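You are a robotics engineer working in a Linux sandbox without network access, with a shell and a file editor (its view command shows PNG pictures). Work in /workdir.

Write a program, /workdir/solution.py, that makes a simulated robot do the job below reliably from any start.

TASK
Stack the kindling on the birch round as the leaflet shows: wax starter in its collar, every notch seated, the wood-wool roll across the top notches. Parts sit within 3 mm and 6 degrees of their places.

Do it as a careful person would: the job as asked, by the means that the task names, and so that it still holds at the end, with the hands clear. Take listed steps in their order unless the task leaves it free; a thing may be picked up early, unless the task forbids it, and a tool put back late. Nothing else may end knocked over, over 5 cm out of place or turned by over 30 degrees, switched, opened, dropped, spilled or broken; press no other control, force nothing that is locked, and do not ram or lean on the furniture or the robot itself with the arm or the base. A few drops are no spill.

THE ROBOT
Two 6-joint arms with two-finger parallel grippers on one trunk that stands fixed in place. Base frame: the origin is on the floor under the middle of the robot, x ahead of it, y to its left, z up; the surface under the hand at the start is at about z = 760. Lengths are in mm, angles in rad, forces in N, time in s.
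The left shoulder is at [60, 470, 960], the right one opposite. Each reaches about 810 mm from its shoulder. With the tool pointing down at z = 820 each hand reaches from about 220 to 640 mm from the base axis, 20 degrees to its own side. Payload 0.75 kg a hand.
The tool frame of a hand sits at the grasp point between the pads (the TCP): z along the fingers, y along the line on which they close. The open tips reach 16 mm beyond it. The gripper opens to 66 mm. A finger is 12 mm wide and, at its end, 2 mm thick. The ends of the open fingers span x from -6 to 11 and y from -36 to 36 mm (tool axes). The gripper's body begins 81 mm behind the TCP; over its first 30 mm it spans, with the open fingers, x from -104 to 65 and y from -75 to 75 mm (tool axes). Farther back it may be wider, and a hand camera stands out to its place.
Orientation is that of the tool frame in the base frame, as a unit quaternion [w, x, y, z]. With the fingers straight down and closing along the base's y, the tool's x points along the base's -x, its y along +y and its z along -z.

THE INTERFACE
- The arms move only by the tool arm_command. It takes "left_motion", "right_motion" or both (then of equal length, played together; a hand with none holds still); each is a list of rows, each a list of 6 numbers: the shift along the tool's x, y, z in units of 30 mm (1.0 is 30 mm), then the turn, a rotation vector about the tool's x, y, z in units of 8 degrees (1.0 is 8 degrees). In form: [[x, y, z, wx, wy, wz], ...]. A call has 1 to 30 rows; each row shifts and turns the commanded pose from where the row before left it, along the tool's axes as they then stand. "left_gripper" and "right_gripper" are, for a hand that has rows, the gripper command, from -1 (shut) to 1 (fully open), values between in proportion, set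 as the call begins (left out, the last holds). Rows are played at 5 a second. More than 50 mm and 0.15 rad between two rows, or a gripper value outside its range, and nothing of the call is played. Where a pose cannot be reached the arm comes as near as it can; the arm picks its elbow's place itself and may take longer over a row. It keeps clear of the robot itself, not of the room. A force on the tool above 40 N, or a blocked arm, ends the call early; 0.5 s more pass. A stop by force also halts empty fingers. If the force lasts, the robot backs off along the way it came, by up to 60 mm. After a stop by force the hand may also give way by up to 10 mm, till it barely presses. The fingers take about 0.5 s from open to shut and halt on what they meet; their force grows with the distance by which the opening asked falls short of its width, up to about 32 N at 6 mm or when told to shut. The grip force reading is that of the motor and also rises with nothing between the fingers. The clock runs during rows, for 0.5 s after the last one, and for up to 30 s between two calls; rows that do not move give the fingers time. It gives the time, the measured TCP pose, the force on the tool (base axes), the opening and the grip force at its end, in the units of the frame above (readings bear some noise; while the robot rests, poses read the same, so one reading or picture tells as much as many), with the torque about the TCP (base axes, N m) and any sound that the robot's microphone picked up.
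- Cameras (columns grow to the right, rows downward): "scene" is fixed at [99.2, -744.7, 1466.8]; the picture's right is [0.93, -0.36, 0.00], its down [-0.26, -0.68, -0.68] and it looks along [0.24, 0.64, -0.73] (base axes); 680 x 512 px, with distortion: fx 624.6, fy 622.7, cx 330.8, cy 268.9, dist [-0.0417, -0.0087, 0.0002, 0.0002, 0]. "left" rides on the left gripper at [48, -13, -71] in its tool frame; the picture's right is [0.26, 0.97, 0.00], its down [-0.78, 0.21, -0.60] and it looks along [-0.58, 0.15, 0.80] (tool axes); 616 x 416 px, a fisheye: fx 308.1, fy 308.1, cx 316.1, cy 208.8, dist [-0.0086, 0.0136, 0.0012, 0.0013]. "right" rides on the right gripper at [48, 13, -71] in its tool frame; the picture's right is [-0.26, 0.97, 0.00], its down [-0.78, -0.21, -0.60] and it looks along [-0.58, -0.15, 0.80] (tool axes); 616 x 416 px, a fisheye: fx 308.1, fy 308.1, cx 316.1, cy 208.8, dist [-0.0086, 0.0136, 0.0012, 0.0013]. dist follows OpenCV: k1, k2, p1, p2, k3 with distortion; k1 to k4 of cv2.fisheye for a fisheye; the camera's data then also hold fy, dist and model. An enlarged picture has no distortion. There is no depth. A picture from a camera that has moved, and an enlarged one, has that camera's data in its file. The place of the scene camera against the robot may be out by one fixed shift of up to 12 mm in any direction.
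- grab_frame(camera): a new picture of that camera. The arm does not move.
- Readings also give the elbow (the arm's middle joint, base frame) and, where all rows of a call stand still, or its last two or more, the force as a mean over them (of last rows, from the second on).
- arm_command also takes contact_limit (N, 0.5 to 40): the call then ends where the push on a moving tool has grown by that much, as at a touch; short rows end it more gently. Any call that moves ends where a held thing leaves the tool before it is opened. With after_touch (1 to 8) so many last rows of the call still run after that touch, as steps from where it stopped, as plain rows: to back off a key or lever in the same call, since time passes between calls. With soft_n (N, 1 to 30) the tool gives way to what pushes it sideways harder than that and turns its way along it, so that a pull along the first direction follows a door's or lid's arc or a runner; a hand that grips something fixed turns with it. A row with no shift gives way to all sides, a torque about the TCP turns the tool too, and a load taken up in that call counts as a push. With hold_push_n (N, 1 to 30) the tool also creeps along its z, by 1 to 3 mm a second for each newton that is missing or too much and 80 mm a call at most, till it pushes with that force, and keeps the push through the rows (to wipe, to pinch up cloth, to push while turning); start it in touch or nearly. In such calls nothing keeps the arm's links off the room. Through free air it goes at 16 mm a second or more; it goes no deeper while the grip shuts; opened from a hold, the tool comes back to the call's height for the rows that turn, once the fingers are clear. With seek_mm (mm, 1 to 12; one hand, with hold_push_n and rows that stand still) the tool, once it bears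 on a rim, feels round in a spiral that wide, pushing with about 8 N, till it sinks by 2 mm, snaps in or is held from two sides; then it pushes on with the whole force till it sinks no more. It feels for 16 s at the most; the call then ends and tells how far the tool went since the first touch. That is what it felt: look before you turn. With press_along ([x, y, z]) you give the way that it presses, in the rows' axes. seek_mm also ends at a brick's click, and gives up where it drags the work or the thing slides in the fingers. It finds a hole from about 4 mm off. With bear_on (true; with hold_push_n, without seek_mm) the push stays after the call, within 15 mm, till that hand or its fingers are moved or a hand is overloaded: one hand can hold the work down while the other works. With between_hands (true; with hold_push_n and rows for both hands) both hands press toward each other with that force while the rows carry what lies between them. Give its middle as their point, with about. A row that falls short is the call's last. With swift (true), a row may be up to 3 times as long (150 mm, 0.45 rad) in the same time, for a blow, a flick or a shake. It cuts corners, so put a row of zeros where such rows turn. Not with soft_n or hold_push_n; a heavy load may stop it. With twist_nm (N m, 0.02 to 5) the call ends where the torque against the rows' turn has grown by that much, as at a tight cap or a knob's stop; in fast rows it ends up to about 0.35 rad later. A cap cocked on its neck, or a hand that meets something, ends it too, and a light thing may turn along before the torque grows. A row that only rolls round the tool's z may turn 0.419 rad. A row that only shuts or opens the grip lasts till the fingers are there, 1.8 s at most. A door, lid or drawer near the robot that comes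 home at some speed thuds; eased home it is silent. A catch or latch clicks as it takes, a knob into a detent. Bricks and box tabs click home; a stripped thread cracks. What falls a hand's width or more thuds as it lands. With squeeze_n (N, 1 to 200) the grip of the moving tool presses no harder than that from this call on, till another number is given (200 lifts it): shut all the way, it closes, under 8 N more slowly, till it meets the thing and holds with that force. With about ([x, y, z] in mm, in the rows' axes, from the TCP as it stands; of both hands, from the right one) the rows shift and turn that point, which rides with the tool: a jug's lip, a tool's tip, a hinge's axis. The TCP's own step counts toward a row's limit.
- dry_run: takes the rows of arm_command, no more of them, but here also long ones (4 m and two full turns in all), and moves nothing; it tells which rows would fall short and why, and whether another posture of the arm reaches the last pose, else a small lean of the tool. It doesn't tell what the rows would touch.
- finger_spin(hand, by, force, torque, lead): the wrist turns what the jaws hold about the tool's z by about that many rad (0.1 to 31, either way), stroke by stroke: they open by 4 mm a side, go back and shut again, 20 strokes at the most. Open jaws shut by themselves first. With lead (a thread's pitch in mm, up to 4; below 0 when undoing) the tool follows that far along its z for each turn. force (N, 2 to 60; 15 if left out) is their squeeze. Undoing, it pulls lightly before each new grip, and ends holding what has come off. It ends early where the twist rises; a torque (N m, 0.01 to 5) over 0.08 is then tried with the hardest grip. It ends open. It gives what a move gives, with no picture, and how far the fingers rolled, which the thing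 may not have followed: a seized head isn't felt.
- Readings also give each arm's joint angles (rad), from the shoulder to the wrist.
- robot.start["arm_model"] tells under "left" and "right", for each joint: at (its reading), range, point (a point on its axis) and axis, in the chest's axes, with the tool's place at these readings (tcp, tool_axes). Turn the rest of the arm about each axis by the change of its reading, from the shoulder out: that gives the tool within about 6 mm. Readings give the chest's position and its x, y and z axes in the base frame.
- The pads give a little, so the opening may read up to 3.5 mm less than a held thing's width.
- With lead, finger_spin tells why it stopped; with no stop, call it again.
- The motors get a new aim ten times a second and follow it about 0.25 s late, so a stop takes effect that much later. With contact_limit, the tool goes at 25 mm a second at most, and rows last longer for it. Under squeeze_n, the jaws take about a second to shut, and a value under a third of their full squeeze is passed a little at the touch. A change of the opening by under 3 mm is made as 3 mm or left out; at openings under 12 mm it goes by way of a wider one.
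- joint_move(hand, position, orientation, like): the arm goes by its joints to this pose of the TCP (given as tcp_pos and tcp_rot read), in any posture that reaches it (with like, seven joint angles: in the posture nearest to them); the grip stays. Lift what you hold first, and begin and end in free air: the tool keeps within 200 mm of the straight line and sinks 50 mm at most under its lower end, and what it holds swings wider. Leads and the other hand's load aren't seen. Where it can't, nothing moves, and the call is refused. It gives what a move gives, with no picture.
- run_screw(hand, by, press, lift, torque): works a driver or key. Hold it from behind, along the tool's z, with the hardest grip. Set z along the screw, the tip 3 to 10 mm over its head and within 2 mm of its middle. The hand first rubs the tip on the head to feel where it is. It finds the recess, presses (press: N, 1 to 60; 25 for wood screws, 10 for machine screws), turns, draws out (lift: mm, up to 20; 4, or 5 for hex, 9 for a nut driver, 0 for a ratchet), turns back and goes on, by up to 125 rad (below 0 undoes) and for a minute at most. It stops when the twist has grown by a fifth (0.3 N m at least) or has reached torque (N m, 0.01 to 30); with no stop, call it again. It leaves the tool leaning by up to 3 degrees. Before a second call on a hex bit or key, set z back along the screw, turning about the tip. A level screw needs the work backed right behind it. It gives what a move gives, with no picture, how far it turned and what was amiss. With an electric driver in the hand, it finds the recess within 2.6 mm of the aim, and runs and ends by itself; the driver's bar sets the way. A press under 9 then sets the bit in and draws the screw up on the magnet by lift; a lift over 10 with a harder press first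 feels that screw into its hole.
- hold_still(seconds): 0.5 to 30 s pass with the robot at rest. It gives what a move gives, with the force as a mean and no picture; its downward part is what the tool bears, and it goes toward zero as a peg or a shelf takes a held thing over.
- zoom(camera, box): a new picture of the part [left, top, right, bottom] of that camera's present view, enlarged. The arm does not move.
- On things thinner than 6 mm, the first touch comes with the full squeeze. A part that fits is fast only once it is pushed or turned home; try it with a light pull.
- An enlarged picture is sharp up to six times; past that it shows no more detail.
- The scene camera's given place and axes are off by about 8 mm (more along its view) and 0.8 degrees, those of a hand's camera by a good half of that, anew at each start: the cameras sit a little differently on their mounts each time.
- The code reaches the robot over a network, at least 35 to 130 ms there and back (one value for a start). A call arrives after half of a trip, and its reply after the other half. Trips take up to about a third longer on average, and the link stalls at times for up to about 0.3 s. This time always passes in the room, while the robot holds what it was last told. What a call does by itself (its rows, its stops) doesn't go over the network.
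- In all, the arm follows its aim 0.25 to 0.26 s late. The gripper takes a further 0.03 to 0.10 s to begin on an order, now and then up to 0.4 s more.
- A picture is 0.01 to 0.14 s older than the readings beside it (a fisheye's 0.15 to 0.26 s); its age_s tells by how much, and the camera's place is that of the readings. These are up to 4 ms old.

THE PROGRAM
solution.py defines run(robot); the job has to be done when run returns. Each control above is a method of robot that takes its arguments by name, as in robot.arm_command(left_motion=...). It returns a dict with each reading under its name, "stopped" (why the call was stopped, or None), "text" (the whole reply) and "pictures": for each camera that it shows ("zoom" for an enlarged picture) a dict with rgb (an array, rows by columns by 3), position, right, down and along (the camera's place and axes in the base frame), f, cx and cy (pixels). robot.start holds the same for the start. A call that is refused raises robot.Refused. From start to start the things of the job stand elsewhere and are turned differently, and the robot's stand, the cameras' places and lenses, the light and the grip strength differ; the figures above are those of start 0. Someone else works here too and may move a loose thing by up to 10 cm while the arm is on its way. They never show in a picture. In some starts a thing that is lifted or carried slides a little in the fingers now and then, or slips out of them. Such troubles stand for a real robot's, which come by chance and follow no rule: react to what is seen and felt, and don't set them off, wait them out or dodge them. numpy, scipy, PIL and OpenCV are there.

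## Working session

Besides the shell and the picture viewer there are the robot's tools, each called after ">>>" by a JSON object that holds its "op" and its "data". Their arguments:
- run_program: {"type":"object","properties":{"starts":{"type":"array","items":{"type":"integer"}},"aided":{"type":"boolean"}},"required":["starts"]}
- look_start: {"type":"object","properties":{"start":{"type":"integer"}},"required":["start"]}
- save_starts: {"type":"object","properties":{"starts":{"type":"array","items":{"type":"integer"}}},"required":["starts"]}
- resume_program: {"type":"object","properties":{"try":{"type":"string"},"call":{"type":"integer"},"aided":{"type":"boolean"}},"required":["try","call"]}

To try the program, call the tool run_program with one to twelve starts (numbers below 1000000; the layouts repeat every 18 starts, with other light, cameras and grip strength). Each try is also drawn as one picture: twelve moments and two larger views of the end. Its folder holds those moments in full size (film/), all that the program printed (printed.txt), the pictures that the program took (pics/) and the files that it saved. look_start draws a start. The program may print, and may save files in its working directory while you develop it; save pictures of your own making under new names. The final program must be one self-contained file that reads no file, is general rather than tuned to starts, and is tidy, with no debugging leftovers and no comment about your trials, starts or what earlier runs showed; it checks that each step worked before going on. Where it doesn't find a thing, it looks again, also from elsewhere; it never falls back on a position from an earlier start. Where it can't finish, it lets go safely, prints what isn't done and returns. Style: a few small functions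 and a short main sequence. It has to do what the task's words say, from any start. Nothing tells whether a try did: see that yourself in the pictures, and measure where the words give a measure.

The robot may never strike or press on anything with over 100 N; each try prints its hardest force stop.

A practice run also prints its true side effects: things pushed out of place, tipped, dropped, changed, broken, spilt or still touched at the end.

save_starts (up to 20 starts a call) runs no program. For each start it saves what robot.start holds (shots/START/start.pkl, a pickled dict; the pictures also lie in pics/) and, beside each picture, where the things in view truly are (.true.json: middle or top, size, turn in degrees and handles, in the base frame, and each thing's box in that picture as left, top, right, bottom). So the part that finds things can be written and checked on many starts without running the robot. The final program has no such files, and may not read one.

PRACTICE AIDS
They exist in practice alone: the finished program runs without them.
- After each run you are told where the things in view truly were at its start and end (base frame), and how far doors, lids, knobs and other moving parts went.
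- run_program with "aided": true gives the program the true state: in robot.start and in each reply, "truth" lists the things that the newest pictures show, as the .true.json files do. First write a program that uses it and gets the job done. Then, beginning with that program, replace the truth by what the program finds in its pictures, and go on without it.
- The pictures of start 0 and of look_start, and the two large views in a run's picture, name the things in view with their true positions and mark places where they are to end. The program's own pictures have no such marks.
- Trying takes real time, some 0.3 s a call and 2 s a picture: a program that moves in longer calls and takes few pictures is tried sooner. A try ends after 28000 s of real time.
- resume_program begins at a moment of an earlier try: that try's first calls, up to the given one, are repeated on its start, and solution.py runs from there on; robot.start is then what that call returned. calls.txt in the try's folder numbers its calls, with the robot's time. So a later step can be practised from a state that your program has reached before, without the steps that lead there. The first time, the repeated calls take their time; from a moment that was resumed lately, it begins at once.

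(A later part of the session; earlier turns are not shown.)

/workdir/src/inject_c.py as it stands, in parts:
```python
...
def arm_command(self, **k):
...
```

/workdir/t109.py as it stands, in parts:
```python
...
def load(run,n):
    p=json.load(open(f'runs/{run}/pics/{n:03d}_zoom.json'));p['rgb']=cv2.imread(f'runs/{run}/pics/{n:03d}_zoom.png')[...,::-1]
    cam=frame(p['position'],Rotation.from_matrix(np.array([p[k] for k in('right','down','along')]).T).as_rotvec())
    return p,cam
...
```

```bash
cd /workdir && cat src/p2b_spot.py src/p3_arm.py
```

```text
def likeness(colours, kind):
    tone, (*tint, bright) = np.log(colours + 8), kind.colour
    miss = norm(tone[..., :2] - tone[..., 1:] - tint, axis=-1) / (0.11 + 0.13 * norm(tint))
    return (np.exp(-0.5 * miss ** 2) * np.minimum(colours.max(-1) / bright, 1) ** 3).astype(np.float32)


def colour_points(kind):
    """Points within the part's outline as seen from above, and points just around it."""
    if kind in (ROUND, WAX):
        circle = ring(12, 0, 1).edges[:, 0, :2] * kind.size[0] / 24
        return 0.75 * circle[::6], 1.5 * circle[::4]
    x, y = kind.size[0] / 2, kind.size[1] / 2
    inside = itertools.product(np.linspace(5 - x, x - 5, 12), (-y / 2, y / 2))
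    around = [*itertools.product(np.linspace(-x, x, 4), (-y - 14, y + 14)),
              *itertools.product((-x - 16, -x - 9, x + 9, x + 16), (-y / 2, y / 2))]
    return np.array(list(inside)), np.array(around)


def candidates(view, kind, height):
    """Likely poses of a thing whose middle is at this height, from its outline and colour in a top view."""
    cell, half, pad = 2.0, 130, 90
    top = height + kind.size[2] / 2 * (kind is not ROLL)
    ahead = view.camera[:3, 3] + view.camera[:3, 2] * (60, 60, 0)
    span = cell * np.arange(-half, half)
    ground = np.stack(np.meshgrid(ahead[0] + span, ahead[1] + span, [top]), -1).reshape(-1, 3)
    seen = put(inv(view.camera), ground)
    pixels = view.project(seen)
    shows = (pixels > 1).all(1) & (pixels < view.size - 2).all(1)
    shows &= ~blocked(seen, view.hidden.at(inv(view.camera)).solids)
    image = view.sample(pixels.reshape(2 * half, 2 * half, 2))
    layers = np.r_[1 / (1 + (edge_distances(image) / 1.5) ** 2), [likeness(image, kind)]]
    layers = np.where(shows.reshape(image.shape[:2]), layers, np.float32(0.3))
    layers = np.pad(layers, ((0, 0), (pad, pad), (pad, pad)), constant_values=0.3)

    def mean(which, points):
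        corners = np.round(points / cell).astype(int) + pad
        return sum(layers[k, v:v + 2 * half, u:u + 2 * half] for k, (u, v) in zip(which, corners)) / len(points)

    edges = kind.shape.edges[facing(kind.shape.at(frame((0, 0, -5000))))[0]]
    edges = edges[abs(edges[:, 1, 2]) < 0.5]
    edges = edges[::len(edges) // 90 + 1]
    yaws = np.radians([0] if kind is WAX else np.arange(-90, 90, 3))
    scores = []
    for yaw in yaws:
        turn = flat(yaw=yaw)[:2, :2].T
        inside, around = (mean(itertools.repeat(BINS), points @ turn) for points in colour_points(kind))
        scores.append(mean(bin_of(edges[:, 1, :2] @ turn), edges[:, 0, :2] @ turn) + 0.6 * inside - 0.3 * around)
    score, which = np.max(scores, 0).ravel(), np.argmax(scores, 0).ravel()
    for _ in range(5):
        best = np.argmax(score)
        pose = flat((*ground[best, :2], height), yaws[which[best]])
        yield score[best], pose
        score[(abs(put(inv(pose), ground)[:, :2]) < np.divide(kind.size[:2], 4) + 8).all(1)] = 0


# ---------------------------------------------------------------- the arms

DOWN = frame(turn=(0, np.pi, 0))
PAD, TIP = np.array([[3, 0, 10], [3, 0, 16]])              # where the pads hold best, and where they end
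WIDE, NARROW = [50, 0, 566, 416], [100, 0, 516, 416]       # zoom boxes
WRIST, STRETCH = 200, 594                                  # wrist to TCP; shoulder to wrist at most
RUN_UP = np.array([16, -45, -30, 16, 16, 16]) / 1000       # per joint, more than its friction holds
SLACK = np.array([0, -27, -18, 0, 9, 0]) / 1000            # per joint, lost in turning from down to up


class Mishap(Exception):
    """A step did not work out, but may be taken up again."""


class Stuck(Exception):
    """The job cannot go on."""


def rows_along(poses):
    """Rows for arm_command that lead straight from pose to pose, never turning by way of the back."""
    path = [poses[0]]
    for pair in zip(poses, poses[1:]):
        a, b = (np.r_[p[:3, 3], Rotation.from_matrix((p @ DOWN)[:3, :3]).as_euler('ZYX')] for p in pair)
        count = int(max(norm(b[:3] - a[:3]) / 32, norm(b[3:] - a[3:]) / 0.13)) + 1
        for between in np.linspace(a, b, count + 1)[1:]:
            path.append(frame(between[:3], Rotation.from_euler('ZYX', between[3:]).as_rotvec()) @ DOWN)
    units = np.repeat([30, np.radians(8)], 3)
    return [(twist(inv(a) @ b) / units).tolist() for a, b in zip(path, path[1:])]


class Arm:
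    """One arm with its camera.

    Friction leaves each joint short of its command, so every exact move ends with the same
    short run-up; `lag` leads from the commanded pose to where such a move comes to rest.
    """

    def __init__(self, robot, side):
        self.robot, self.side, self.model = robot, side, robot.start['arm_model'][side]
        self.chest = np.array(robot.start['chest position'])
        self.shoulder = self.chest + self.model['point'][1]
        self.level, self.tilt_doubt = np.zeros(3), 3.0      # how the hand truly leans against its readings
        self.mount = None                                   # the camera's true pose on the hand
        self.load, self.held = None, None                   # the kind of part in the fingers, and its pose there
        self.origin = None                                  # where that part was taken from
        self.note(robot.start)
        self.order, self.lag = self.reading, np.zeros(6)

    def note(self, reply):
        turn = Rotation.from_quat(np.roll(reply[self.side + '_tcp_rot'], -1)).as_rotvec()
        self.reading = frame(reply[self.side + '_tcp_pos'], turn)
        self.joints, self.width = reply[self.side + '_joint angles'], reply[self.side + '_grip_width']

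    @property
    def pose(self):
        return moved(self.reading, turn=self.level)

    @property
    def aim(self):
        return moved(self.order, *np.split(self.lag, 2))

    @property
    def holding(self):
        return self.load is not None and abs(self.width - self.load.size[1]) < 4.5

    def jacobian(self):
        link, columns = frame(self.chest), []
        for angle, at, point, axis in zip(self.joints, *(np.array(self.model[key]) for key in ('at', 'point', 'axis'))):
            if axis.any():
                way = link[:3, :3] @ axis
                columns.append(np.r_[np.cross(way, self.reading[:3, 3] - put(link, point)), way])
                link = link @ frame(point, axis * (angle - at)) @ frame(-point)
        return np.array(columns).T

    def heading(self, pose):
        return np.arctan2(pose[1, 3] - self.shoulder[1], pose[0, 3] - self.shoulder[0])

    def overreach(self, pose):
        """How far the pose lies beyond the arm's reach, on the level."""
        x, y, z = put(pose, np.array([0, 0, -WRIST])) - self.shoulder
        return np.hypot(x, y) - np.sqrt(STRETCH ** 2 - z ** 2)

    def within_reach(self, pose):
        return moved(pose, -max(self.overreach(pose), 0) * unit((pose[:3, 3] - self.shoulder) * (1, 1, 0)))

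    def command(self, aims, **options):
        orders = [moved(aim, *np.split(-self.lag, 2)) for aim in aims]
        rows = rows_along([self.order, *orders])
        for first in range(0, len(rows), 30):
            reply = self.robot.arm_command(**{self.side + '_motion': rows[first:first + 30]}, **options)
            self.note(reply)
            DEBUG_MOVE(self, reply, options)
            miss = norm(gap(aims[-1], self.reading) * np.repeat([1, WRIST], 3))
            if reply['stopped'] or ('out of reach' in reply['text'] and miss > 20):
                self.order, self.lag = self.reading, np.zeros(6)
                raise Mishap(f"the {self.side} arm {reply['stopped'] or 'falls short'}")
        self.order = orders[-1]

    def grip(self, width, squeeze=200):
        self.command([self.aim] * 2, squeeze_n=squeeze, **{self.side + '_gripper': min(width / 33 - 1, 1.0)})

    def lower(self, drop):
        self.command([moved(self.aim, (0, 0, -drop * share)) for share in (0.5, 0.8, 1)])

    def lift(self, rise):
        """Straight up after a descent: unless the joints' slack is taken up first, the hand swings inward."""
        taut = moved(self.aim, *np.split(self.jacobian() @ SLACK, 2))
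        self.command([moved(taut, (0, 0, rise * share)) for share in (0, 0.15, 0.5, 1)])

    def steer(self, goal):
        """A short move in free air."""
        aim, run_up = moved(goal, turn=-self.level), self.jacobian() @ RUN_UP
        trust = 0.6 if norm(gap(self.aim, aim)[:3]) < 5 else 1
        self.command([moved(aim, *np.split(share * run_up, 2)) for share in (1, 1, 0.55, 0.25, 0.08, 0)])
        self.lag = self.lag + trust * gap(aim, self.reading)

    def travel(self, goal, height):
        """Up, across at no less than the given height, and down to the goal."""
        goal = self.within_reach(moved(goal, turn=-self.level))
        start, end = (self.within_reach(moved(p, (0, 0, max(height - p[2, 3], 0)))) for p in (self.aim, goal))
        self.command([start, start, end, goal, goal])

    def look(self, box):
        picture = self.robot.zoom(camera=self.side, box=box)['pictures']['zoom']
        axes = Rotation.from_matrix(np.array([picture[key] for key in ('right', 'down', 'along')]).T)
        told = inv(self.reading) @ frame(picture['position'], axes.as_rotvec())
        if self.mount is None and not self.load:
            self.mount = self.find_mount(View(picture, told))
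        DEBUG_LOOK(self, picture)
        mount = told if self.mount is None else self.mount
        view = View(picture, self.pose @ mount, finger_solids(self.width).at(self.pose))
        if self.load:
            self.held = self.find_load(view)
            view.hidden += self.load.shape.at(self.pose @ self.held)
        return view

    def find_load(self, view):
        """Where the part now sits in the fingers."""
        for slide, pivot in ((2.5, 2), (9, 9)):
            cov = spread((slide, 0.8, 0.7 * slide), (1.5, pivot, 1), inv(self.held))
            pose, share, _ = fit(view, self.load.shape, self.pose @ self.held, cov)
            DEBUG_NOTE('held', share, gap(self.held, inv(self.pose) @ pose))
            if share > 0.65:
                return inv(self.pose) @ pose
        raise Mishap(f'the {self.load.name} is not to be seen in the fingers')

    def find_mount(self, view):
        """Where the camera truly sits on the hand, from the fingers in its picture."""
        hand, share, _ = fit(view, finger_edges(self.width), np.eye(4), spread(4, 0.5, frame(view.camera[:3, 3])))
        DEBUG_NOTE('mount', share)
        return inv(hand) @ view.camera if share > 0.6 else None

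    def level_by(self, pose):
        """Learn the hand's lean from a thing that lies level, and give that thing's righted pose."""
        turn = np.cross((pose @ unroll(pose))[:3, 2], (0, 0, 1))
        if norm(turn) > np.radians(3 * self.tilt_doubt):
            return pose
        self.level, self.tilt_doubt = self.level + turn, 1.2
        pivot = self.reading[:3, 3]
        return frame(pivot, turn) @ frame(-pivot) @ pose
```

```bash
cd /workdir && cat sheet.py && ls runs | tail -15 && cat runs/033_start129/printed.txt && ls runs/033_start129/pics | wc -l && cat t109.py t113.py | head -80
```

```text
# contact sheet of a run's zoom pictures: sheet.py RUN first last [out]
import sys,glob,cv2,numpy as np,os
run,a,b=sys.argv[1],int(sys.argv[2]),int(sys.argv[3]);out=sys.argv[4] if len(sys.argv)>4 else 'pics/m1.png'
F=[f for f in sorted(glob.glob(f'runs/{run}/pics/*_zoom.png')) if a<=int(os.path.basename(f).split('_')[0])<=b]
n=len(F);cols=int(np.ceil(np.sqrt(n*1.3)));w=min(1500//cols,420);h=int(w*0.85);rows=-(-n//cols)
S=np.zeros((rows*h,cols*w,3),np.uint8)
for i,f in enumerate(F):
    im=cv2.resize(cv2.imread(f),(w,h),interpolation=cv2.INTER_AREA);cv2.putText(im,os.path.basename(f).split('_')[0],(3,16),0,0.55,(0,255,255),2)
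    S[i//cols*h:(i//cols+1)*h,i%cols*w:(i%cols+1)*w]=im
cv2.imwrite(out,S);print(n,S.shape)
031_start115
031_start116
031_start117
032_start118
032_start119
032_start120
032_start121
032_start122
032_start123
033_start124
033_start125
033_start126
033_start127
033_start128
033_start129
Trying again, as the birch stick is no longer where it was.
Trying again, as the birch stick is not to be seen in the fingers.
Trying again, as the birch stick is not to be seen in the fingers.
Trying again, as the birch stick is not to be seen in the fingers.
Trying again, as the birch stick is not to be seen in the fingers.
Trying again, as the birch stick is not to be seen in the fingers.
Trying again, as the birch stick is no longer where it was.
Trying again, as the birch stick is no longer where it was.
Not finished, as no pine stick is to be found. Still to place: pine stick, wood-wool roll.
406
import json,cv2,numpy as np,solution as S
from solution import *
np.set_printoptions(precision=2,suppress=True,linewidth=200)
def load(run,n):
    p=json.load(open(f'runs/{run}/pics/{n:03d}_zoom.json'));p['rgb']=cv2.imread(f'runs/{run}/pics/{n:03d}_zoom.png')[...,::-1]
    cam=frame(p['position'],Rotation.from_matrix(np.array([p[k] for k in('right','down','along')]).T).as_rotvec())
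    return p,cam
if __name__=='__main__':
    p,cam=load('028_start109',168);print({k:v for k,v in p.items() if k!='rgb'})
    v=View(p,cam)
    class A: tilt_doubt=1.2
    G=list(candidates(v,BIRCH,844))
    for s,g in G:
        print('cand %.2f'%s,g[:3,3],np.degrees(yaw_of(g)))
    g=G[0][1]
    for td in (1.2,3,8):
        sight=np.r_[0.04*(inv(g)@v.camera)[:3,3],0,0,0]
        cov=spread((5,2.5,2),(td,td,2.5),unroll(g))
        pose,share,_=fit(v,BIRCH.shape,g,cov+np.outer(sight,sight));print(td,share,colour_share(v,BIRCH,pose),pose[:3,3],np.degrees(np.arccos(pose[2,2])))
    im=p['rgb'][...,::-1].copy()
    for u in v.project(put(inv(cam)@pose,outline(v,BIRCH.shape,inv(cam)@pose)[0])): cv2.circle(im,tuple(np.int32(u)),1,(0,0,255),-1)
    cv2.imwrite('pics/m1.png',im)
from t109 import *
import pickle,sys
st=pickle.load(open('shots/0/start.pkl','rb'))
def told(side):
    p=st['pictures'][side];c=frame(p['position'],Rotation.from_matrix(np.array([p[k] for k in('right','down','along')]).T).as_rotvec())
    return inv(frame(st[side+'_tcp_pos'],Rotation.from_quat(np.roll(st[side+'_tcp_rot'],-1)).as_rotvec()))@c
stack=sum((k.shape.at(s,i) for i,(k,s) in enumerate(STEPS[:9],1)),ROUND.shape);seat=STEPS[9][1]
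def study(run,n,side,R,w):
    p,cam=load(run,n);hand=cam@inv(told(side));fg=finger_solids(w).at(hand);v=View(p,cam,fg)
    base=flat((R[0],R[1],790.6),np.radians(R[2]+90));v.hidden=fg+ROLL.shape.at(base@seat)
    for s,d in((6,3),(2,1),(1.5,.6)):
        base,share,sh=fit(v,stack,base,spread(s,d,inv(base)@hand));v.hidden=fg+ROLL.shape.at(base@seat)
    pts=[put(base,outline(v,stack,inv(cam)@base)[0])]
    v.hidden=fg+stack.at(base)
    free,s1,_=fit(v,ROLL.shape,base@seat,spread(1.5,1.5));seated,s2,_=fit(v,ROLL.shape,base@seat,spread((1.5,1.5,.03),(.03,.03,1.5)))
    wide,s3,_=fit(v,ROLL.shape,base@seat,spread((3,3,.03),(.03,.03,1.5)))
    print(run,n,'stack %.2f'%share,sh[-2:].ravel(),*[f'| {s:.2f} {gap(seat,inv(base)@q)[:3]}' for q,s in((free,s1),(seated,s2),(wide,s3))])
    pts.append(put(seated,outline(v,ROLL.shape,inv(cam)@seated)[0]))
    im=cv2.resize(p['rgb'][...,::-1].copy(),None,fx=2,fy=2,interpolation=cv2.INTER_CUBIC)
    for P,c in zip(pts,((255,0,0),(0,0,255))):
        for u in v.project(put(inv(cam),P)): cv2.circle(im,tuple(np.int32((u*2+.5)*16)),20,c,-1,cv2.LINE_AA,4)
    return im[100:800,350:1050]
if __name__=='__main__':
    cv2.imwrite('pics/m1.png',np.hstack([study('031_start113',317,'left',(390,223,-97),26),study('031_start113',320,'left',(390,223,-97),42)]))
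```

```bash
cd /workdir && cat runs/033_start127/printed.txt; cat runs/033_start128/printed.txt; ls runs/033_start127; head -5 runs/033_start127/calls.txt; cat src/dbg.py
```

```text
Trying again, as the left arm stopped in row 4 (left hand): the held thing left the tool; the commanded pose is now the measured one.
Trying again, as the right arm stopped in row 4 (right hand): the held thing left the tool; the commanded pose is now the measured one.
Trying again, as the fingers do not get down beside the oak stick.
Trying again, as the oak stick does not lie upright.
Trying again, as the oak stick does not lie upright.
Trying again, as the oak stick does not lie upright.
Trying again, as the oak stick does not lie upright.
Trying again, as the oak stick does not lie upright.
Trying again, as the oak stick does not lie upright.
Trying again, as the oak stick does not lie upright.
Trying again, as the oak stick does not lie upright.
Trying again, as the oak stick does not lie upright.
Trying again, as the oak stick does not lie upright.
Not finished, as the oak stick is not in its seat after 12 tries. Still to place: oak stick, oak stick, birch stick, birch stick, cherry stick, cherry stick, pine stick, pine stick, wood-wool roll.
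Trying again, as the fingers have not closed on the wax starter.
Trying again, as the birch stick does not lie upright.
Trying again, as the birch stick does not lie upright.
calls.txt
film
film.png
pics
printed.txt
solution.py
1 2.6 s arm_command
2 6.6 s arm_command
3 8.7 s arm_command
4 8.8 s zoom
5 13.3 s arm_command


import pickle, time, traceback
np.set_printoptions(precision=2, suppress=True, linewidth=200)
LOG = []; NOTES = []; STATE = dict(t=0, calls=0, truth=None, t0=time.time(), Fmax=0)
def _fmt(a):
    if isinstance(a, np.ndarray) and a.shape == (4, 4):
        return f'[{a[0,3]:.0f} {a[1,3]:.0f} {a[2,3]:.0f} yaw {np.degrees(yaw_of(a)):.0f} tilt {np.degrees(np.arccos(min(1,a[2,2]))):.1f}]'
    if isinstance(a, np.ndarray) and a.shape == (6,) and STATE.get('twist', 1):
        return '[' + ' '.join('%.1f' % x for x in np.r_[a[:3], np.degrees(a[3:])]) + ']'
    if isinstance(a, np.ndarray): return '[' + ' '.join('%.1f' % x for x in a.ravel()) + ']'
    return "%.2f" % a if isinstance(a, (float, np.floating)) else str(a)
def DEBUG_NOTE(*a):
    STATE['twist'] = a[0] not in ('misfit', 'landed')
    NOTES.append(f"t{STATE['t']:.0f} c{STATE['calls']} p{len(LOG)-1} " + ' '.join(map(_fmt, a)))
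def DEBUG_FIT(view, pose, points, hit, shares):
    if LOG and view.camera[2, 3] > 500: LOG[-1]['fits'].append(dict(px=view.project(put(pose, points)).astype('f4'), hit=hit, pose=view.camera @ pose))
def DEBUG_MOVE(arm, r, options):
    STATE['t'] = r['time']; STATE['F'] = r[arm.side + '_wrist_force']
    if r['stopped'] or 'short' in r['text'].replace('shorts', ''): DEBUG_NOTE('MOVE', r['stopped'], [l[:200] for l in r['text'].split('\n') if 'short' in l], arm.reading)
    if 'sound' in r['text'] or 'thud' in r['text']: DEBUG_NOTE('SOUND', [l for l in r['text'].split('\n') if 'sound' in l or 'thud' in l])
def DEBUG_LOOK(arm, p):
    LOG.append(dict(side=arm.side, pic={**p, 'rgb': cv2.imencode('.png', p['rgb'])[1]}, read=arm.reading, level=arm.level, mount=arm.mount,
                    width=arm.width, fits=[], truth=STATE['truth'], t=STATE['t'], call=STATE['calls'], F=STATE.get('F')))
class Spy:
    def __init__(self, robot): self.robot, self.start, self.Refused = robot, robot.start, robot.Refused
    def __getattr__(self, name):
        def call(**k):
            r = getattr(self.robot, name)(**k); STATE['calls'] += 1
            if r.get('truth'): STATE['truth'] = r['truth']
            return r
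        return call
_run = run
def run(robot):
    try: _run(Spy(robot))
    except Exception: print(traceback.format_exc()[-900:])
    finally:
        open('notes.txt', 'w').write('\n'.join(NOTES) + '\n'); pickle.dump(LOG, open('log.pkl', 'wb'))
        print('real %.0f s' % (time.time() - STATE['t0']), 'steps', sum(' STEP' in n for n in NOTES), 'mishaps', sum('MISHAP' in n for n in NOTES))
_track = track
def track(arm, view, shape, pose, shift, degrees):
    found = _track(arm, view, shape, pose, shift, degrees)
    DEBUG_NOTE('track', found[1], gap(pose, found[0]))
    return found
```

```bash
cd /workdir && python sheet.py 033_start127 70 135 pics/m1.png
```

```text
10 (954, 1500, 3)
```

View /workdir/pics/m1.png

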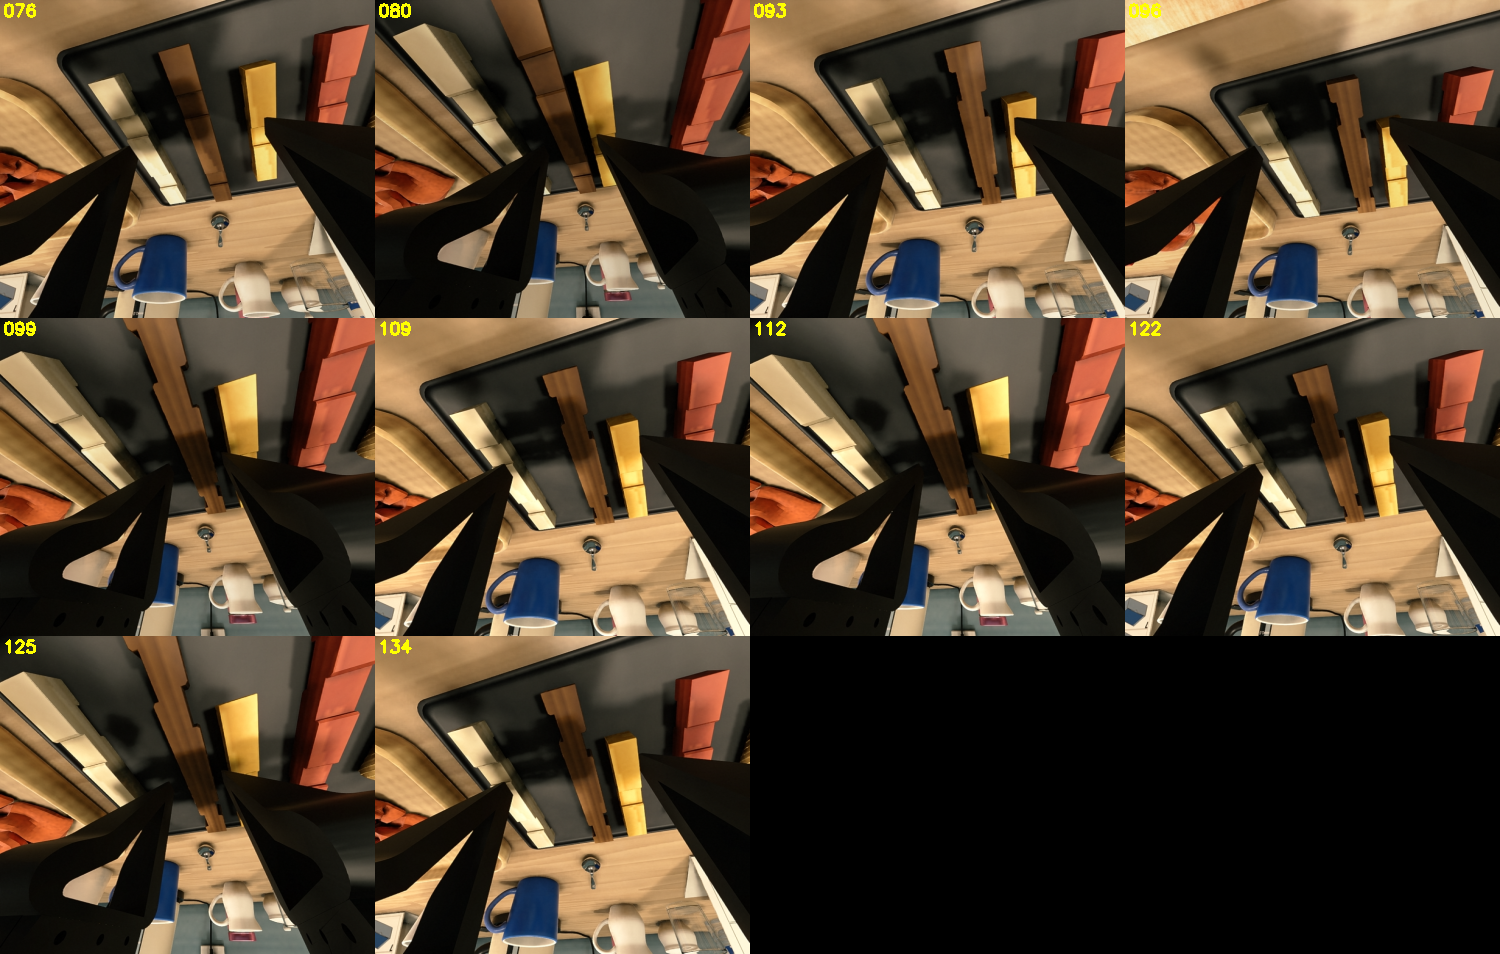

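```bash
cd /workdir && sed -n 60,135p runs/033_start127/calls.txt | tr '\n' ';' ; python - <<'E'
import cv2,numpy as np,json
r='runs/033_start127/pics/'
ims=[cv2.imread(r+f'{n:03d}_zoom.png') for n in (76,80,93,99)]
print([i.shape for i in ims])
ims=[cv2.resize(i,(760,640)) for i in ims]
cv2.imwrite('pics/m1.png',np.vstack([np.hstack(ims[:2]),np.hstack(ims[2:])]))
for n in (76,80,93,99):
    p=json.load(open(r+f'{n:03d}_zoom.json'));print(n,p['position'],p['along'])
E
ls runs/033_start127/pics | head -80 | tr '\n' ' '; ls runs/033_start127/film
```

```text
60 109.2 s arm_command;61 109.3 s zoom;62 111.0 s arm_command;63 113.1 s arm_command;64 113.2 s zoom;65 115.3 s arm_command;66 116.7 s arm_command;67 118.2 s arm_command;68 119.4 s arm_command;69 121.2 s arm_command;70 122.5 s arm_command;71 124.9 s arm_command;72 126.4 s arm_command;73 128.8 s arm_command;74 130.2 s arm_command;75 130.4 s zoom;76 138.3 s arm_command;77 138.5 s zoom;78 140.4 s arm_command;79 142.7 s arm_command;80 142.8 s zoom;81 144.4 s arm_command;82 146.4 s arm_command;83 147.7 s arm_command;84 150.1 s arm_command;85 151.6 s arm_command;86 154.0 s arm_command;87 155.4 s arm_command;88 155.6 s zoom;89 159.6 s arm_command;90 161.8 s arm_command;91 161.9 s zoom;92 163.5 s arm_command;93 165.5 s arm_command;94 166.8 s arm_command;95 169.2 s arm_command;96 170.6 s arm_command;97 173.1 s arm_command;98 174.5 s arm_command;99 174.7 s zoom;100 178.8 s arm_command;101 180.8 s arm_command;102 181.0 s zoom;103 182.5 s arm_command;104 184.5 s arm_command;105 185.8 s arm_command;106 188.2 s arm_command;107 189.7 s arm_command;108 192.1 s arm_command;109 193.6 s arm_command;110 193.7 s zoom;111 198.0 s arm_command;112 200.1 s arm_command;113 200.2 s zoom;114 201.7 s arm_command;115 203.8 s arm_command;116 205.0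 s arm_command;117 207.5 s arm_command;118 208.9 s arm_command;119 211.4 s arm_command;120 212.8 s arm_command;121 213.0 s zoom;122 217.0 s arm_command;123 219.1 s arm_command;124 219.2 s zoom;125 220.7 s arm_command;126 222.8 s arm_command;127 224.0 s arm_command;128 226.4 s arm_command;129 227.9 s arm_command;130 230.3 s arm_command;131 231.8 s arm_command;132 231.9 s zoom;133 235.8 s arm_command;134 237.8 s arm_command;135 237.9 s zoom;[(616, 616, 3), (616, 616, 3), (616, 616, 3), (616, 616, 3)]
76 [279.5, -203.0, 935.2] [0.5765, -0.1449, -0.8042]
80 [327.9, -201.1, 893.0] [0.5774, -0.1467, -0.8032]
93 [276.9, -206.2, 929.2] [0.5675, -0.1559, -0.8084]
99 [328.9, -187.7, 887.3] [0.569, -0.1642, -0.8058]
000_left.json 000_left.png 000_right.json 000_right.png 000_scene.json 000_scene.png 005_zoom.json 005_zoom.png 008_zoom.json 008_zoom.png 010_zoom.json 010_zoom.png 014_zoom.json 014_zoom.png 017_zoom.json 017_zoom.png 019_zoom.json 019_zoom.png 023_zoom.json 023_zoom.png 026_zoom.json 026_zoom.png 029_zoom.json 029_zoom.png 038_zoom.json 038_zoom.png 042_zoom.json 042_zoom.png 050_zoom.json 050_zoom.png 053_zoom.json 053_zoom.png 057_zoom.json 057_zoom.png 060_zoom.json 060_zoom.png 064_zoom.json 064_zoom.png 068_zoom.json 068_zoom.png 076_zoom.json 076_zoom.png 080_zoom.json 080_zoom.png 093_zoom.json 093_zoom.png 096_zoom.json 096_zoom.png 099_zoom.json 099_zoom.png 109_zoom.json 109_zoom.png 112_zoom.json 112_zoom.png 122_zoom.json 122_zoom.png 125_zoom.json 125_zoom.png 134_zoom.json 134_zoom.png 138_zoom.json 138_zoom.png 147_zoom.json 147_zoom.png 150_zoom.json 150_zoom.png 159_zoom.json 159_zoom.png 163_zoom.json 163_zoom.png 172_zoom.json 172_zoom.png 175_zoom.json 175_zoom.png 184_zoom.json 184_zoom.png 187_zoom.json 187_zoom.png 196_zoom.json 196_zoom.png 00_0s.png
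01_23s.png
02_46s.png
03_64s.png
04_83s.png
05_105s.png
06_138s.png
07_166s.png
08_198s.png
09_236s.png
10_279s.png
11_326s.png
```

View /workdir/pics/m1.png

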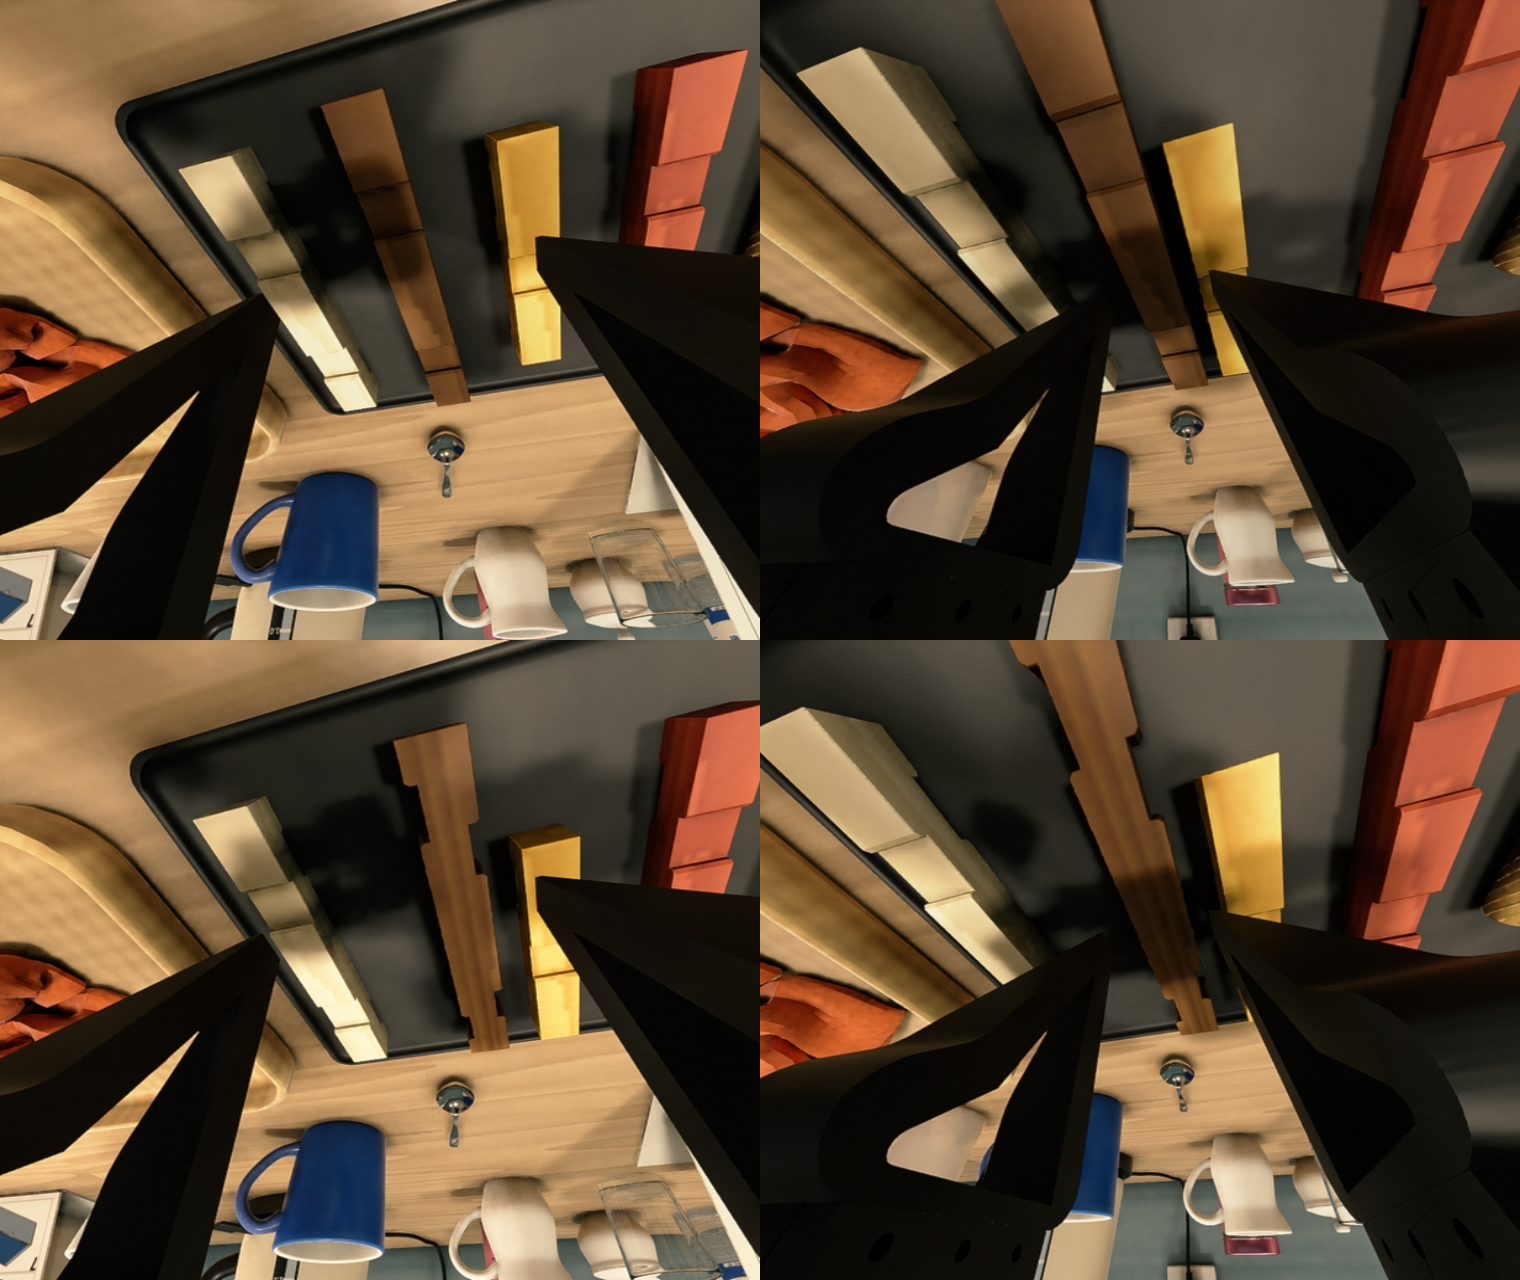

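```bash
cd /workdir && cat src/probe_roll.py && cat > solution.py <<'E'
import numpy as np
def run(robot):
    s=robot.start
    print({k:s[k] for k in s if k.startswith('right_')})
    print(s.get('text','')[:600])
    r=robot.zoom(camera='right',box=[150,0,466,316])
    print([ (t.get('name'),t.get('middle'),t.get('turn')) for t in r.get('truth',[]) if 'stick' in str(t.get('name'))])
    robot.grab_frame(camera='scene')
E
```

```text
def tstate(name, y):
    t = min((t for t in STATE['truth'] if name in t['name']), key=lambda t: abs(t['centre'][1] - y)); return t['centre'][1], t['tilt']
def _run(robot):
    job = Job(robot); sets = itertools.cycle([(8, 5), (10, 3), (10, 5), (11, 4), (8, 7)]); out = []
    for arm in job.arms: job.park(arm)
    for arm, y in zip(job.arms, (420, -170)):
        job.builder = arm; job.send(arm, flat((330, y, 1000)) @ DOWN); view = arm.look(NARROW)
        for kind in (CHERRY, PINE):
            pose = next(candidates(view, kind, 776))[1]; way0 = -1 if kind is PINE else 1
            for k in range(10):
                inside, depth = next(sets)
                try:
                    arm, hand, pose = job.inspect(kind, pose)
                    arm.grip(36); arm.steer(moved(pose @ hand, (0, 0, 32)))
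                    pose, share, _ = track(arm, arm.look(WIDE), kind.shape, pose, 2.5, 1); pose = arm.level_by(pose)
                    before = tstate(kind.name, pose[1, 3])
                    way = (1 if unroll(pose)[2, 1] < 0 else -1) if pose[2, 2] < .7 else way0
                    half, high = (11, 10) if abs(pose[2, 2]) < .7 else (10, 11)
                    top = pose @ unroll(pose) @ frame((14.5, (half - inside) * way, high)); tips = top @ DOWN @ frame(-TIP)
                    arm.grip(0); arm.steer(moved(tips, (0, 0, 12))); arm.lower(gap(tips, arm.pose)[2] + depth)
                    g0, f0 = gap(tips, arm.pose)[:3], STATE['F']; stop = ''
                    try: arm.command([moved(arm.aim, way * offset * top[:3, 1]) for offset in range(4, 37, 4)])
                    except Mishap: stop = 'STOP'
                    g1, f1 = gap(tips, arm.pose)[:3], STATE['F']
                    arm.lift(35); arm.look(WIDE); after = tstate(kind.name, pose[1, 3])
                    out.append(f'{inside} {depth} {arm.side[0]} {kind.name[:4]} way {way:+d} tilt {before[1]}->{after[1]} touch y{g0[1]*way:.1f} z{g0[2]:.1f} F{f0[2]:.0f} end y{g1[1]*way:.0f} z{g1[2]:.0f} F{f1[1]:.0f},{f1[2]:.0f} {stop}')
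                except Exception as e: out.append(repr(e)[:60]); break
    open('rolls.txt', 'w').write('\n'.join(sorted(out)) + '\n')
```

>>> {"op": "resume_program", "data": {"try": "033_start127", "call": 94, "aided": true}}

```text
start 127: the program ran to its end; ended at 167 s after 2 calls; force stops 1, the hardest at 48 N; side effects: kindling oak1 is still touched; picture: runs/034_start127/film.png
truly, at the start (base frame, mm): birch round middle [415.0, 121.0, 784.0], turned -91.0 degrees; notched oak stick middle [368.0, 518.0, 776.0], turned 179.0 degrees; notched oak stick middle [370.0, -215.0, 776.0], turned -180.0 degrees; notched birch stick middle [370.0, -268.0, 776.0], turned -180.0 degrees; notched birch stick middle [366.0, 413.0, 776.0], turned 179.0 degrees; notched cherry stick middle [367.0, 465.0, 776.0], turned 179.0 degrees; notched cherry stick middle [370.0, -109.0, 776.0], turned -180.0 degrees; notched pine stick middle [370.0, -162.0, 776.0], turned -180.0 degrees; notched pine stick middle [364.0, 360.0, 776.0], turned 179.0 degrees; wax starter middle [333.0, 304.0, 777.0], turned 89.0 degrees; wood-wool roll middle [370.0, -54.0, 779.0], turned 90.0 degrees; black kindling tray middle [370.0, -160.0, 765.0], turned -90.0 degrees; green kindling tray middle [366.0, 411.0, 765.0], turned -91.0 degrees; remote power key middle [550.0, 472.0, 784.0], slid to -0.0 (shut 0.0, open 2.0); remote louder key middle [584.0, 470.0, 784.0], slid to -0.0 (shut 0.0, open 2.0); remote channel key middle [584.0, 490.0, 784.0], slid to -0.0 (shut 0.0, open 2.0)
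truly, at the end (base frame, mm): birch round middle [415.0, 121.0, 784.0], turned -91.0 degrees; notched oak stick middle [368.0, 518.0, 776.0], turned 179.0 degrees; notched oak stick middle [372.0, -197.0, 775.0], turned 179.0 degrees; notched birch stick middle [370.0, -268.0, 776.0], turned -180.0 degrees; notched birch stick middle [366.0, 413.0, 776.0], turned 179.0 degrees; notched cherry stick middle [367.0, 466.0, 776.0], turned 179.0 degrees; notched cherry stick middle [370.0, -109.0, 776.0], turned -180.0 degrees; notched pine stick middle [392.0, -161.0, 776.0], turned -179.0 degrees; notched pine stick middle [364.0, 360.0, 776.0], turned 179.0 degrees; wax starter middle [415.0, 122.0, 802.0], turned 76.0 degrees; wood-wool roll middle [370.0, -54.0, 779.0], turned 90.0 degrees; black kindling tray middle [370.0, -160.0, 765.0], turned -90.0 degrees; right table drawer middle [410.0, -200.0, 650.0], slid to 0.0 (shut 0.0, open 330.0); teaspoon middle [590.0, -240.0, 767.0], turned 170.0 degrees; green kindling tray middle [366.0, 411.0, 765.0], turned -91.0 degrees; mug middle [600.0, -360.0, 807.0], turned -120.0 degrees
truly, parts that move: remote power key slides from 0 (shut) to 2 (open) mm: -0 at the start, -0 to -0 on the way, -0 at the end; remote louder key slides from 0 (shut) to 2 (open) mm: -0 at the start, -0 to -0 on the way, -0 at the end; remote channel key slides from 0 (shut) to 2 (open) mm: -0 at the start, -0 to -0 on the way, -0 at the end; left table drawer slides from 0 (shut) to 330 (open) mm: 0 at the start, 0 to 0 on the way, 0 at the end; right table drawer slides from 0 (shut) to 330 (open) mm: 0 at the start, 0 to 0 on the way, 0 at the end
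{'right_tcp_pos': [390.8, -202.1, 801.1], 'right_tcp_rot': [-0.001, 0.007, 1.0, -0.007], 'right_wrist_force': [-3.7, -2.9, 17.9], 'right_wrist_torque': [-0.13, 0.38, -0.06], 'right_grip_width': 0.0, 'right_grip_force': 25.9, 'right_joint angles': [0.686, 0.508, 0.0, 1.759, -0.01, 0.887, 0.705], 'right_elbow': [213.0, -345.0, 1192.9]}
time: 166.8
left_tcp_pos: [300.9, 422.3, 984.8]
left_tcp_rot: [0.016, 0.001, 1.0, 0.016]
left_wrist_force: [0.0, 0.3, 0.7]
left_wrist_torque: [-0.02, 0.04, 0.05]
left_grip_width: 55.9
left_grip_force: 0.2
left_joint angles: [0.227, -0.358, 0.0, 2.19, -0.04, 1.286, 0.236]
left_elbow: [12.0, 481.0, 1261.9]
right_tcp_pos: [390.8, -202.1, 801.1]
right_tcp_rot: [-0.001, 0.007, 1.0, -0.007]
right_wrist_force: [-3.7, -2.9, 17.9]
right_wrist_torque: [-0.13, 0.38, -0.06]
right_grip_width: 0.0
right_grip_force: 25.9
right_joint angles: [0.686, 0.508, 0.0, 1.759, -0.01, 0.887, 0.705]
right_elbow: [213.0,
[('notched oak stick', None, None), ('notched oak stick', None, None), ('notched birch stick', None, None), ('notched birch stick', None, None), ('notched cherry stick', None, None), ('notched cherry stick', None, None), ('notched pine stick', None, None), ('notched pine stick', None, None)]
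```

>>> {"op": "resume_program", "data": {"try": "033_start127", "call": 95, "aided": true}}

```text
start 127: the program ran to its end; ended at 170 s after 2 calls; force stops 0; side effects: none; picture: runs/035_start127/film.png
truly, at the start (base frame, mm): birch round middle [415.0, 121.0, 784.0], turned -91.0 degrees; notched oak stick middle [368.0, 518.0, 776.0], turned 179.0 degrees; notched oak stick middle [370.0, -215.0, 776.0], turned -180.0 degrees; notched birch stick middle [370.0, -268.0, 776.0], turned -180.0 degrees; notched birch stick middle [366.0, 413.0, 776.0], turned 179.0 degrees; notched cherry stick middle [367.0, 465.0, 776.0], turned 179.0 degrees; notched cherry stick middle [370.0, -109.0, 776.0], turned -180.0 degrees; notched pine stick middle [370.0, -162.0, 776.0], turned -180.0 degrees; notched pine stick middle [364.0, 360.0, 776.0], turned 179.0 degrees; wax starter middle [333.0, 304.0, 777.0], turned 89.0 degrees; wood-wool roll middle [370.0, -54.0, 779.0], turned 90.0 degrees; black kindling tray middle [370.0, -160.0, 765.0], turned -90.0 degrees; green kindling tray middle [366.0, 411.0, 765.0], turned -91.0 degrees; remote power key middle [550.0, 472.0, 784.0], slid to -0.0 (shut 0.0, open 2.0); remote louder key middle [584.0, 470.0, 784.0], slid to -0.0 (shut 0.0, open 2.0); remote channel key middle [584.0, 490.0, 784.0], slid to -0.0 (shut 0.0, open 2.0)
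truly, at the end (base frame, mm): birch round middle [415.0, 121.0, 784.0], turned -91.0 degrees; notched oak stick middle [368.0, 518.0, 776.0], turned 179.0 degrees; notched oak stick middle [372.0, -197.0, 775.0], turned 179.0 degrees; notched birch stick middle [370.0, -268.0, 776.0], turned -180.0 degrees; notched birch stick middle [366.0, 413.0, 776.0], turned 179.0 degrees; notched cherry stick middle [367.0, 466.0, 776.0], turned 179.0 degrees; notched cherry stick middle [370.0, -109.0, 776.0], turned -180.0 degrees; notched pine stick middle [392.0, -161.0, 776.0], turned -179.0 degrees; notched pine stick middle [364.0, 360.0, 776.0], turned 179.0 degrees; wax starter middle [415.0, 122.0, 802.0], turned 76.0 degrees; wood-wool roll middle [370.0, -54.0, 779.0], turned 90.0 degrees; black kindling tray middle [370.0, -160.0, 765.0], turned -90.0 degrees; right table drawer middle [410.0, -200.0, 650.0], slid to 0.0 (shut 0.0, open 330.0); teaspoon middle [590.0, -240.0, 767.0], turned 170.0 degrees; flat t-shirt basket middle [380.0, -465.0, 775.0], turned 90.0 degrees; green kindling tray middle [366.0, 411.0, 765.0], turned -91.0 degrees
truly, parts that move: remote power key slides from 0 (shut) to 2 (open) mm: -0 at the start, -0 to -0 on the way, -0 at the end; remote louder key slides from 0 (shut) to 2 (open) mm: -0 at the start, -0 to -0 on the way, -0 at the end; remote channel key slides from 0 (shut) to 2 (open) mm: -0 at the start, -0 to -0 on the way, -0 at the end; right table drawer slides from 0 (shut) to 330 (open) mm: 0 at the start, 0 to 0 on the way, 0 at the end
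{'right_tcp_pos': [388.3, -239.0, 789.5], 'right_tcp_rot': [-0.008, 0.008, 1.0, -0.012], 'right_wrist_force': [3.6, 3.0, -0.9], 'right_wrist_torque': [-0.06, 0.17, -0.08], 'right_grip_width': 0.0, 'right_grip_force': 25.9, 'right_joint angles': [0.618, 0.482, 0.0, 1.861, -0.012, 0.826, 0.641], 'right_elbow': [216.0, -359.0, 1197.9]}
time: 169.2
left_tcp_pos: [300.9, 422.3, 984.8]
left_tcp_rot: [0.016, 0.001, 1.0, 0.016]
left_wrist_force: [0.0, 0.3, 0.7]
left_wrist_torque: [-0.02, 0.04, 0.05]
left_grip_width: 55.9
left_grip_force: 0.2
left_joint angles: [0.227, -0.358, 0.0, 2.19, -0.04, 1.286, 0.236]
left_elbow: [12.0, 481.0, 1261.9]
right_tcp_pos: [388.3, -239.0, 789.5]
right_tcp_rot: [-0.008, 0.008, 1.0, -0.012]
right_wrist_force: [3.6, 3.0, -0.9]
right_wrist_torque: [-0.06, 0.17, -0.08]
right_grip_width: 0.0
right_grip_force: 25.9
right_joint angles: [0.618, 0.482, 0.0, 1.861, -0.012, 0.826, 0.641]
right_elbow: [216.0, 
[('notched oak stick', None, None), ('notched oak stick', None, None), ('notched birch stick', None, None), ('notched birch stick', None, None), ('notched cherry stick', None, None), ('notched cherry stick', None, None), ('notched pine stick', None, None), ('notched pine stick', None, None)]
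```

```bash
cd /workdir && ls runs | tail -3; ls runs/034_start127/pics runs/035_start127/pics; python - <<'E'
import cv2,numpy as np,glob
ims=[cv2.resize(cv2.imread(sorted(glob.glob(f'runs/{r}/pics/*zoom.png'))[-1]),(700,700)) for r in ('034_start127','035_start127')]
cv2.imwrite('pics/m1.png',np.hstack(ims))
E
```

```text
033_start129
034_start127
035_start127
runs/034_start127/pics:
118_zoom.json
118_zoom.png
119_scene.json
119_scene.png

runs/035_start127/pics:
120_zoom.json
120_zoom.png
121_scene.json
121_scene.png
```

View /workdir/pics/m1.png

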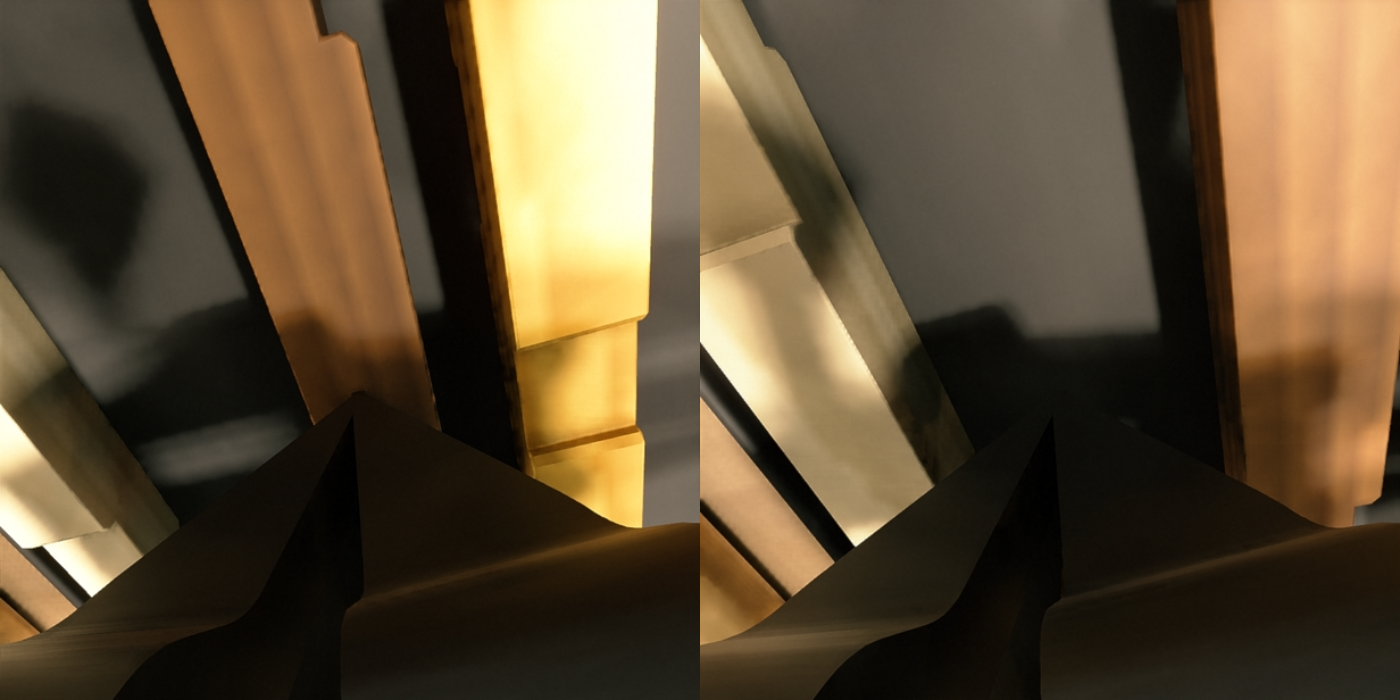

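```bash
cd /workdir && cat > solution.py <<'E'
import numpy as np
def run(robot):
    for i in range(9):
        r=robot.arm_command(right_motion=[[0,-4/30,0,0,0,0]])
        z=robot.zoom(camera='right',box=[150,0,466,316])
        t=[t for t in z['truth'] if 'oak' in t['name'] and t['centre'][1]<0][0]
        print(r['right_tcp_pos'],r['right_wrist_force'],t['centre'],t['tilt'])
    print(t)
E
```

```text
(no output)
```

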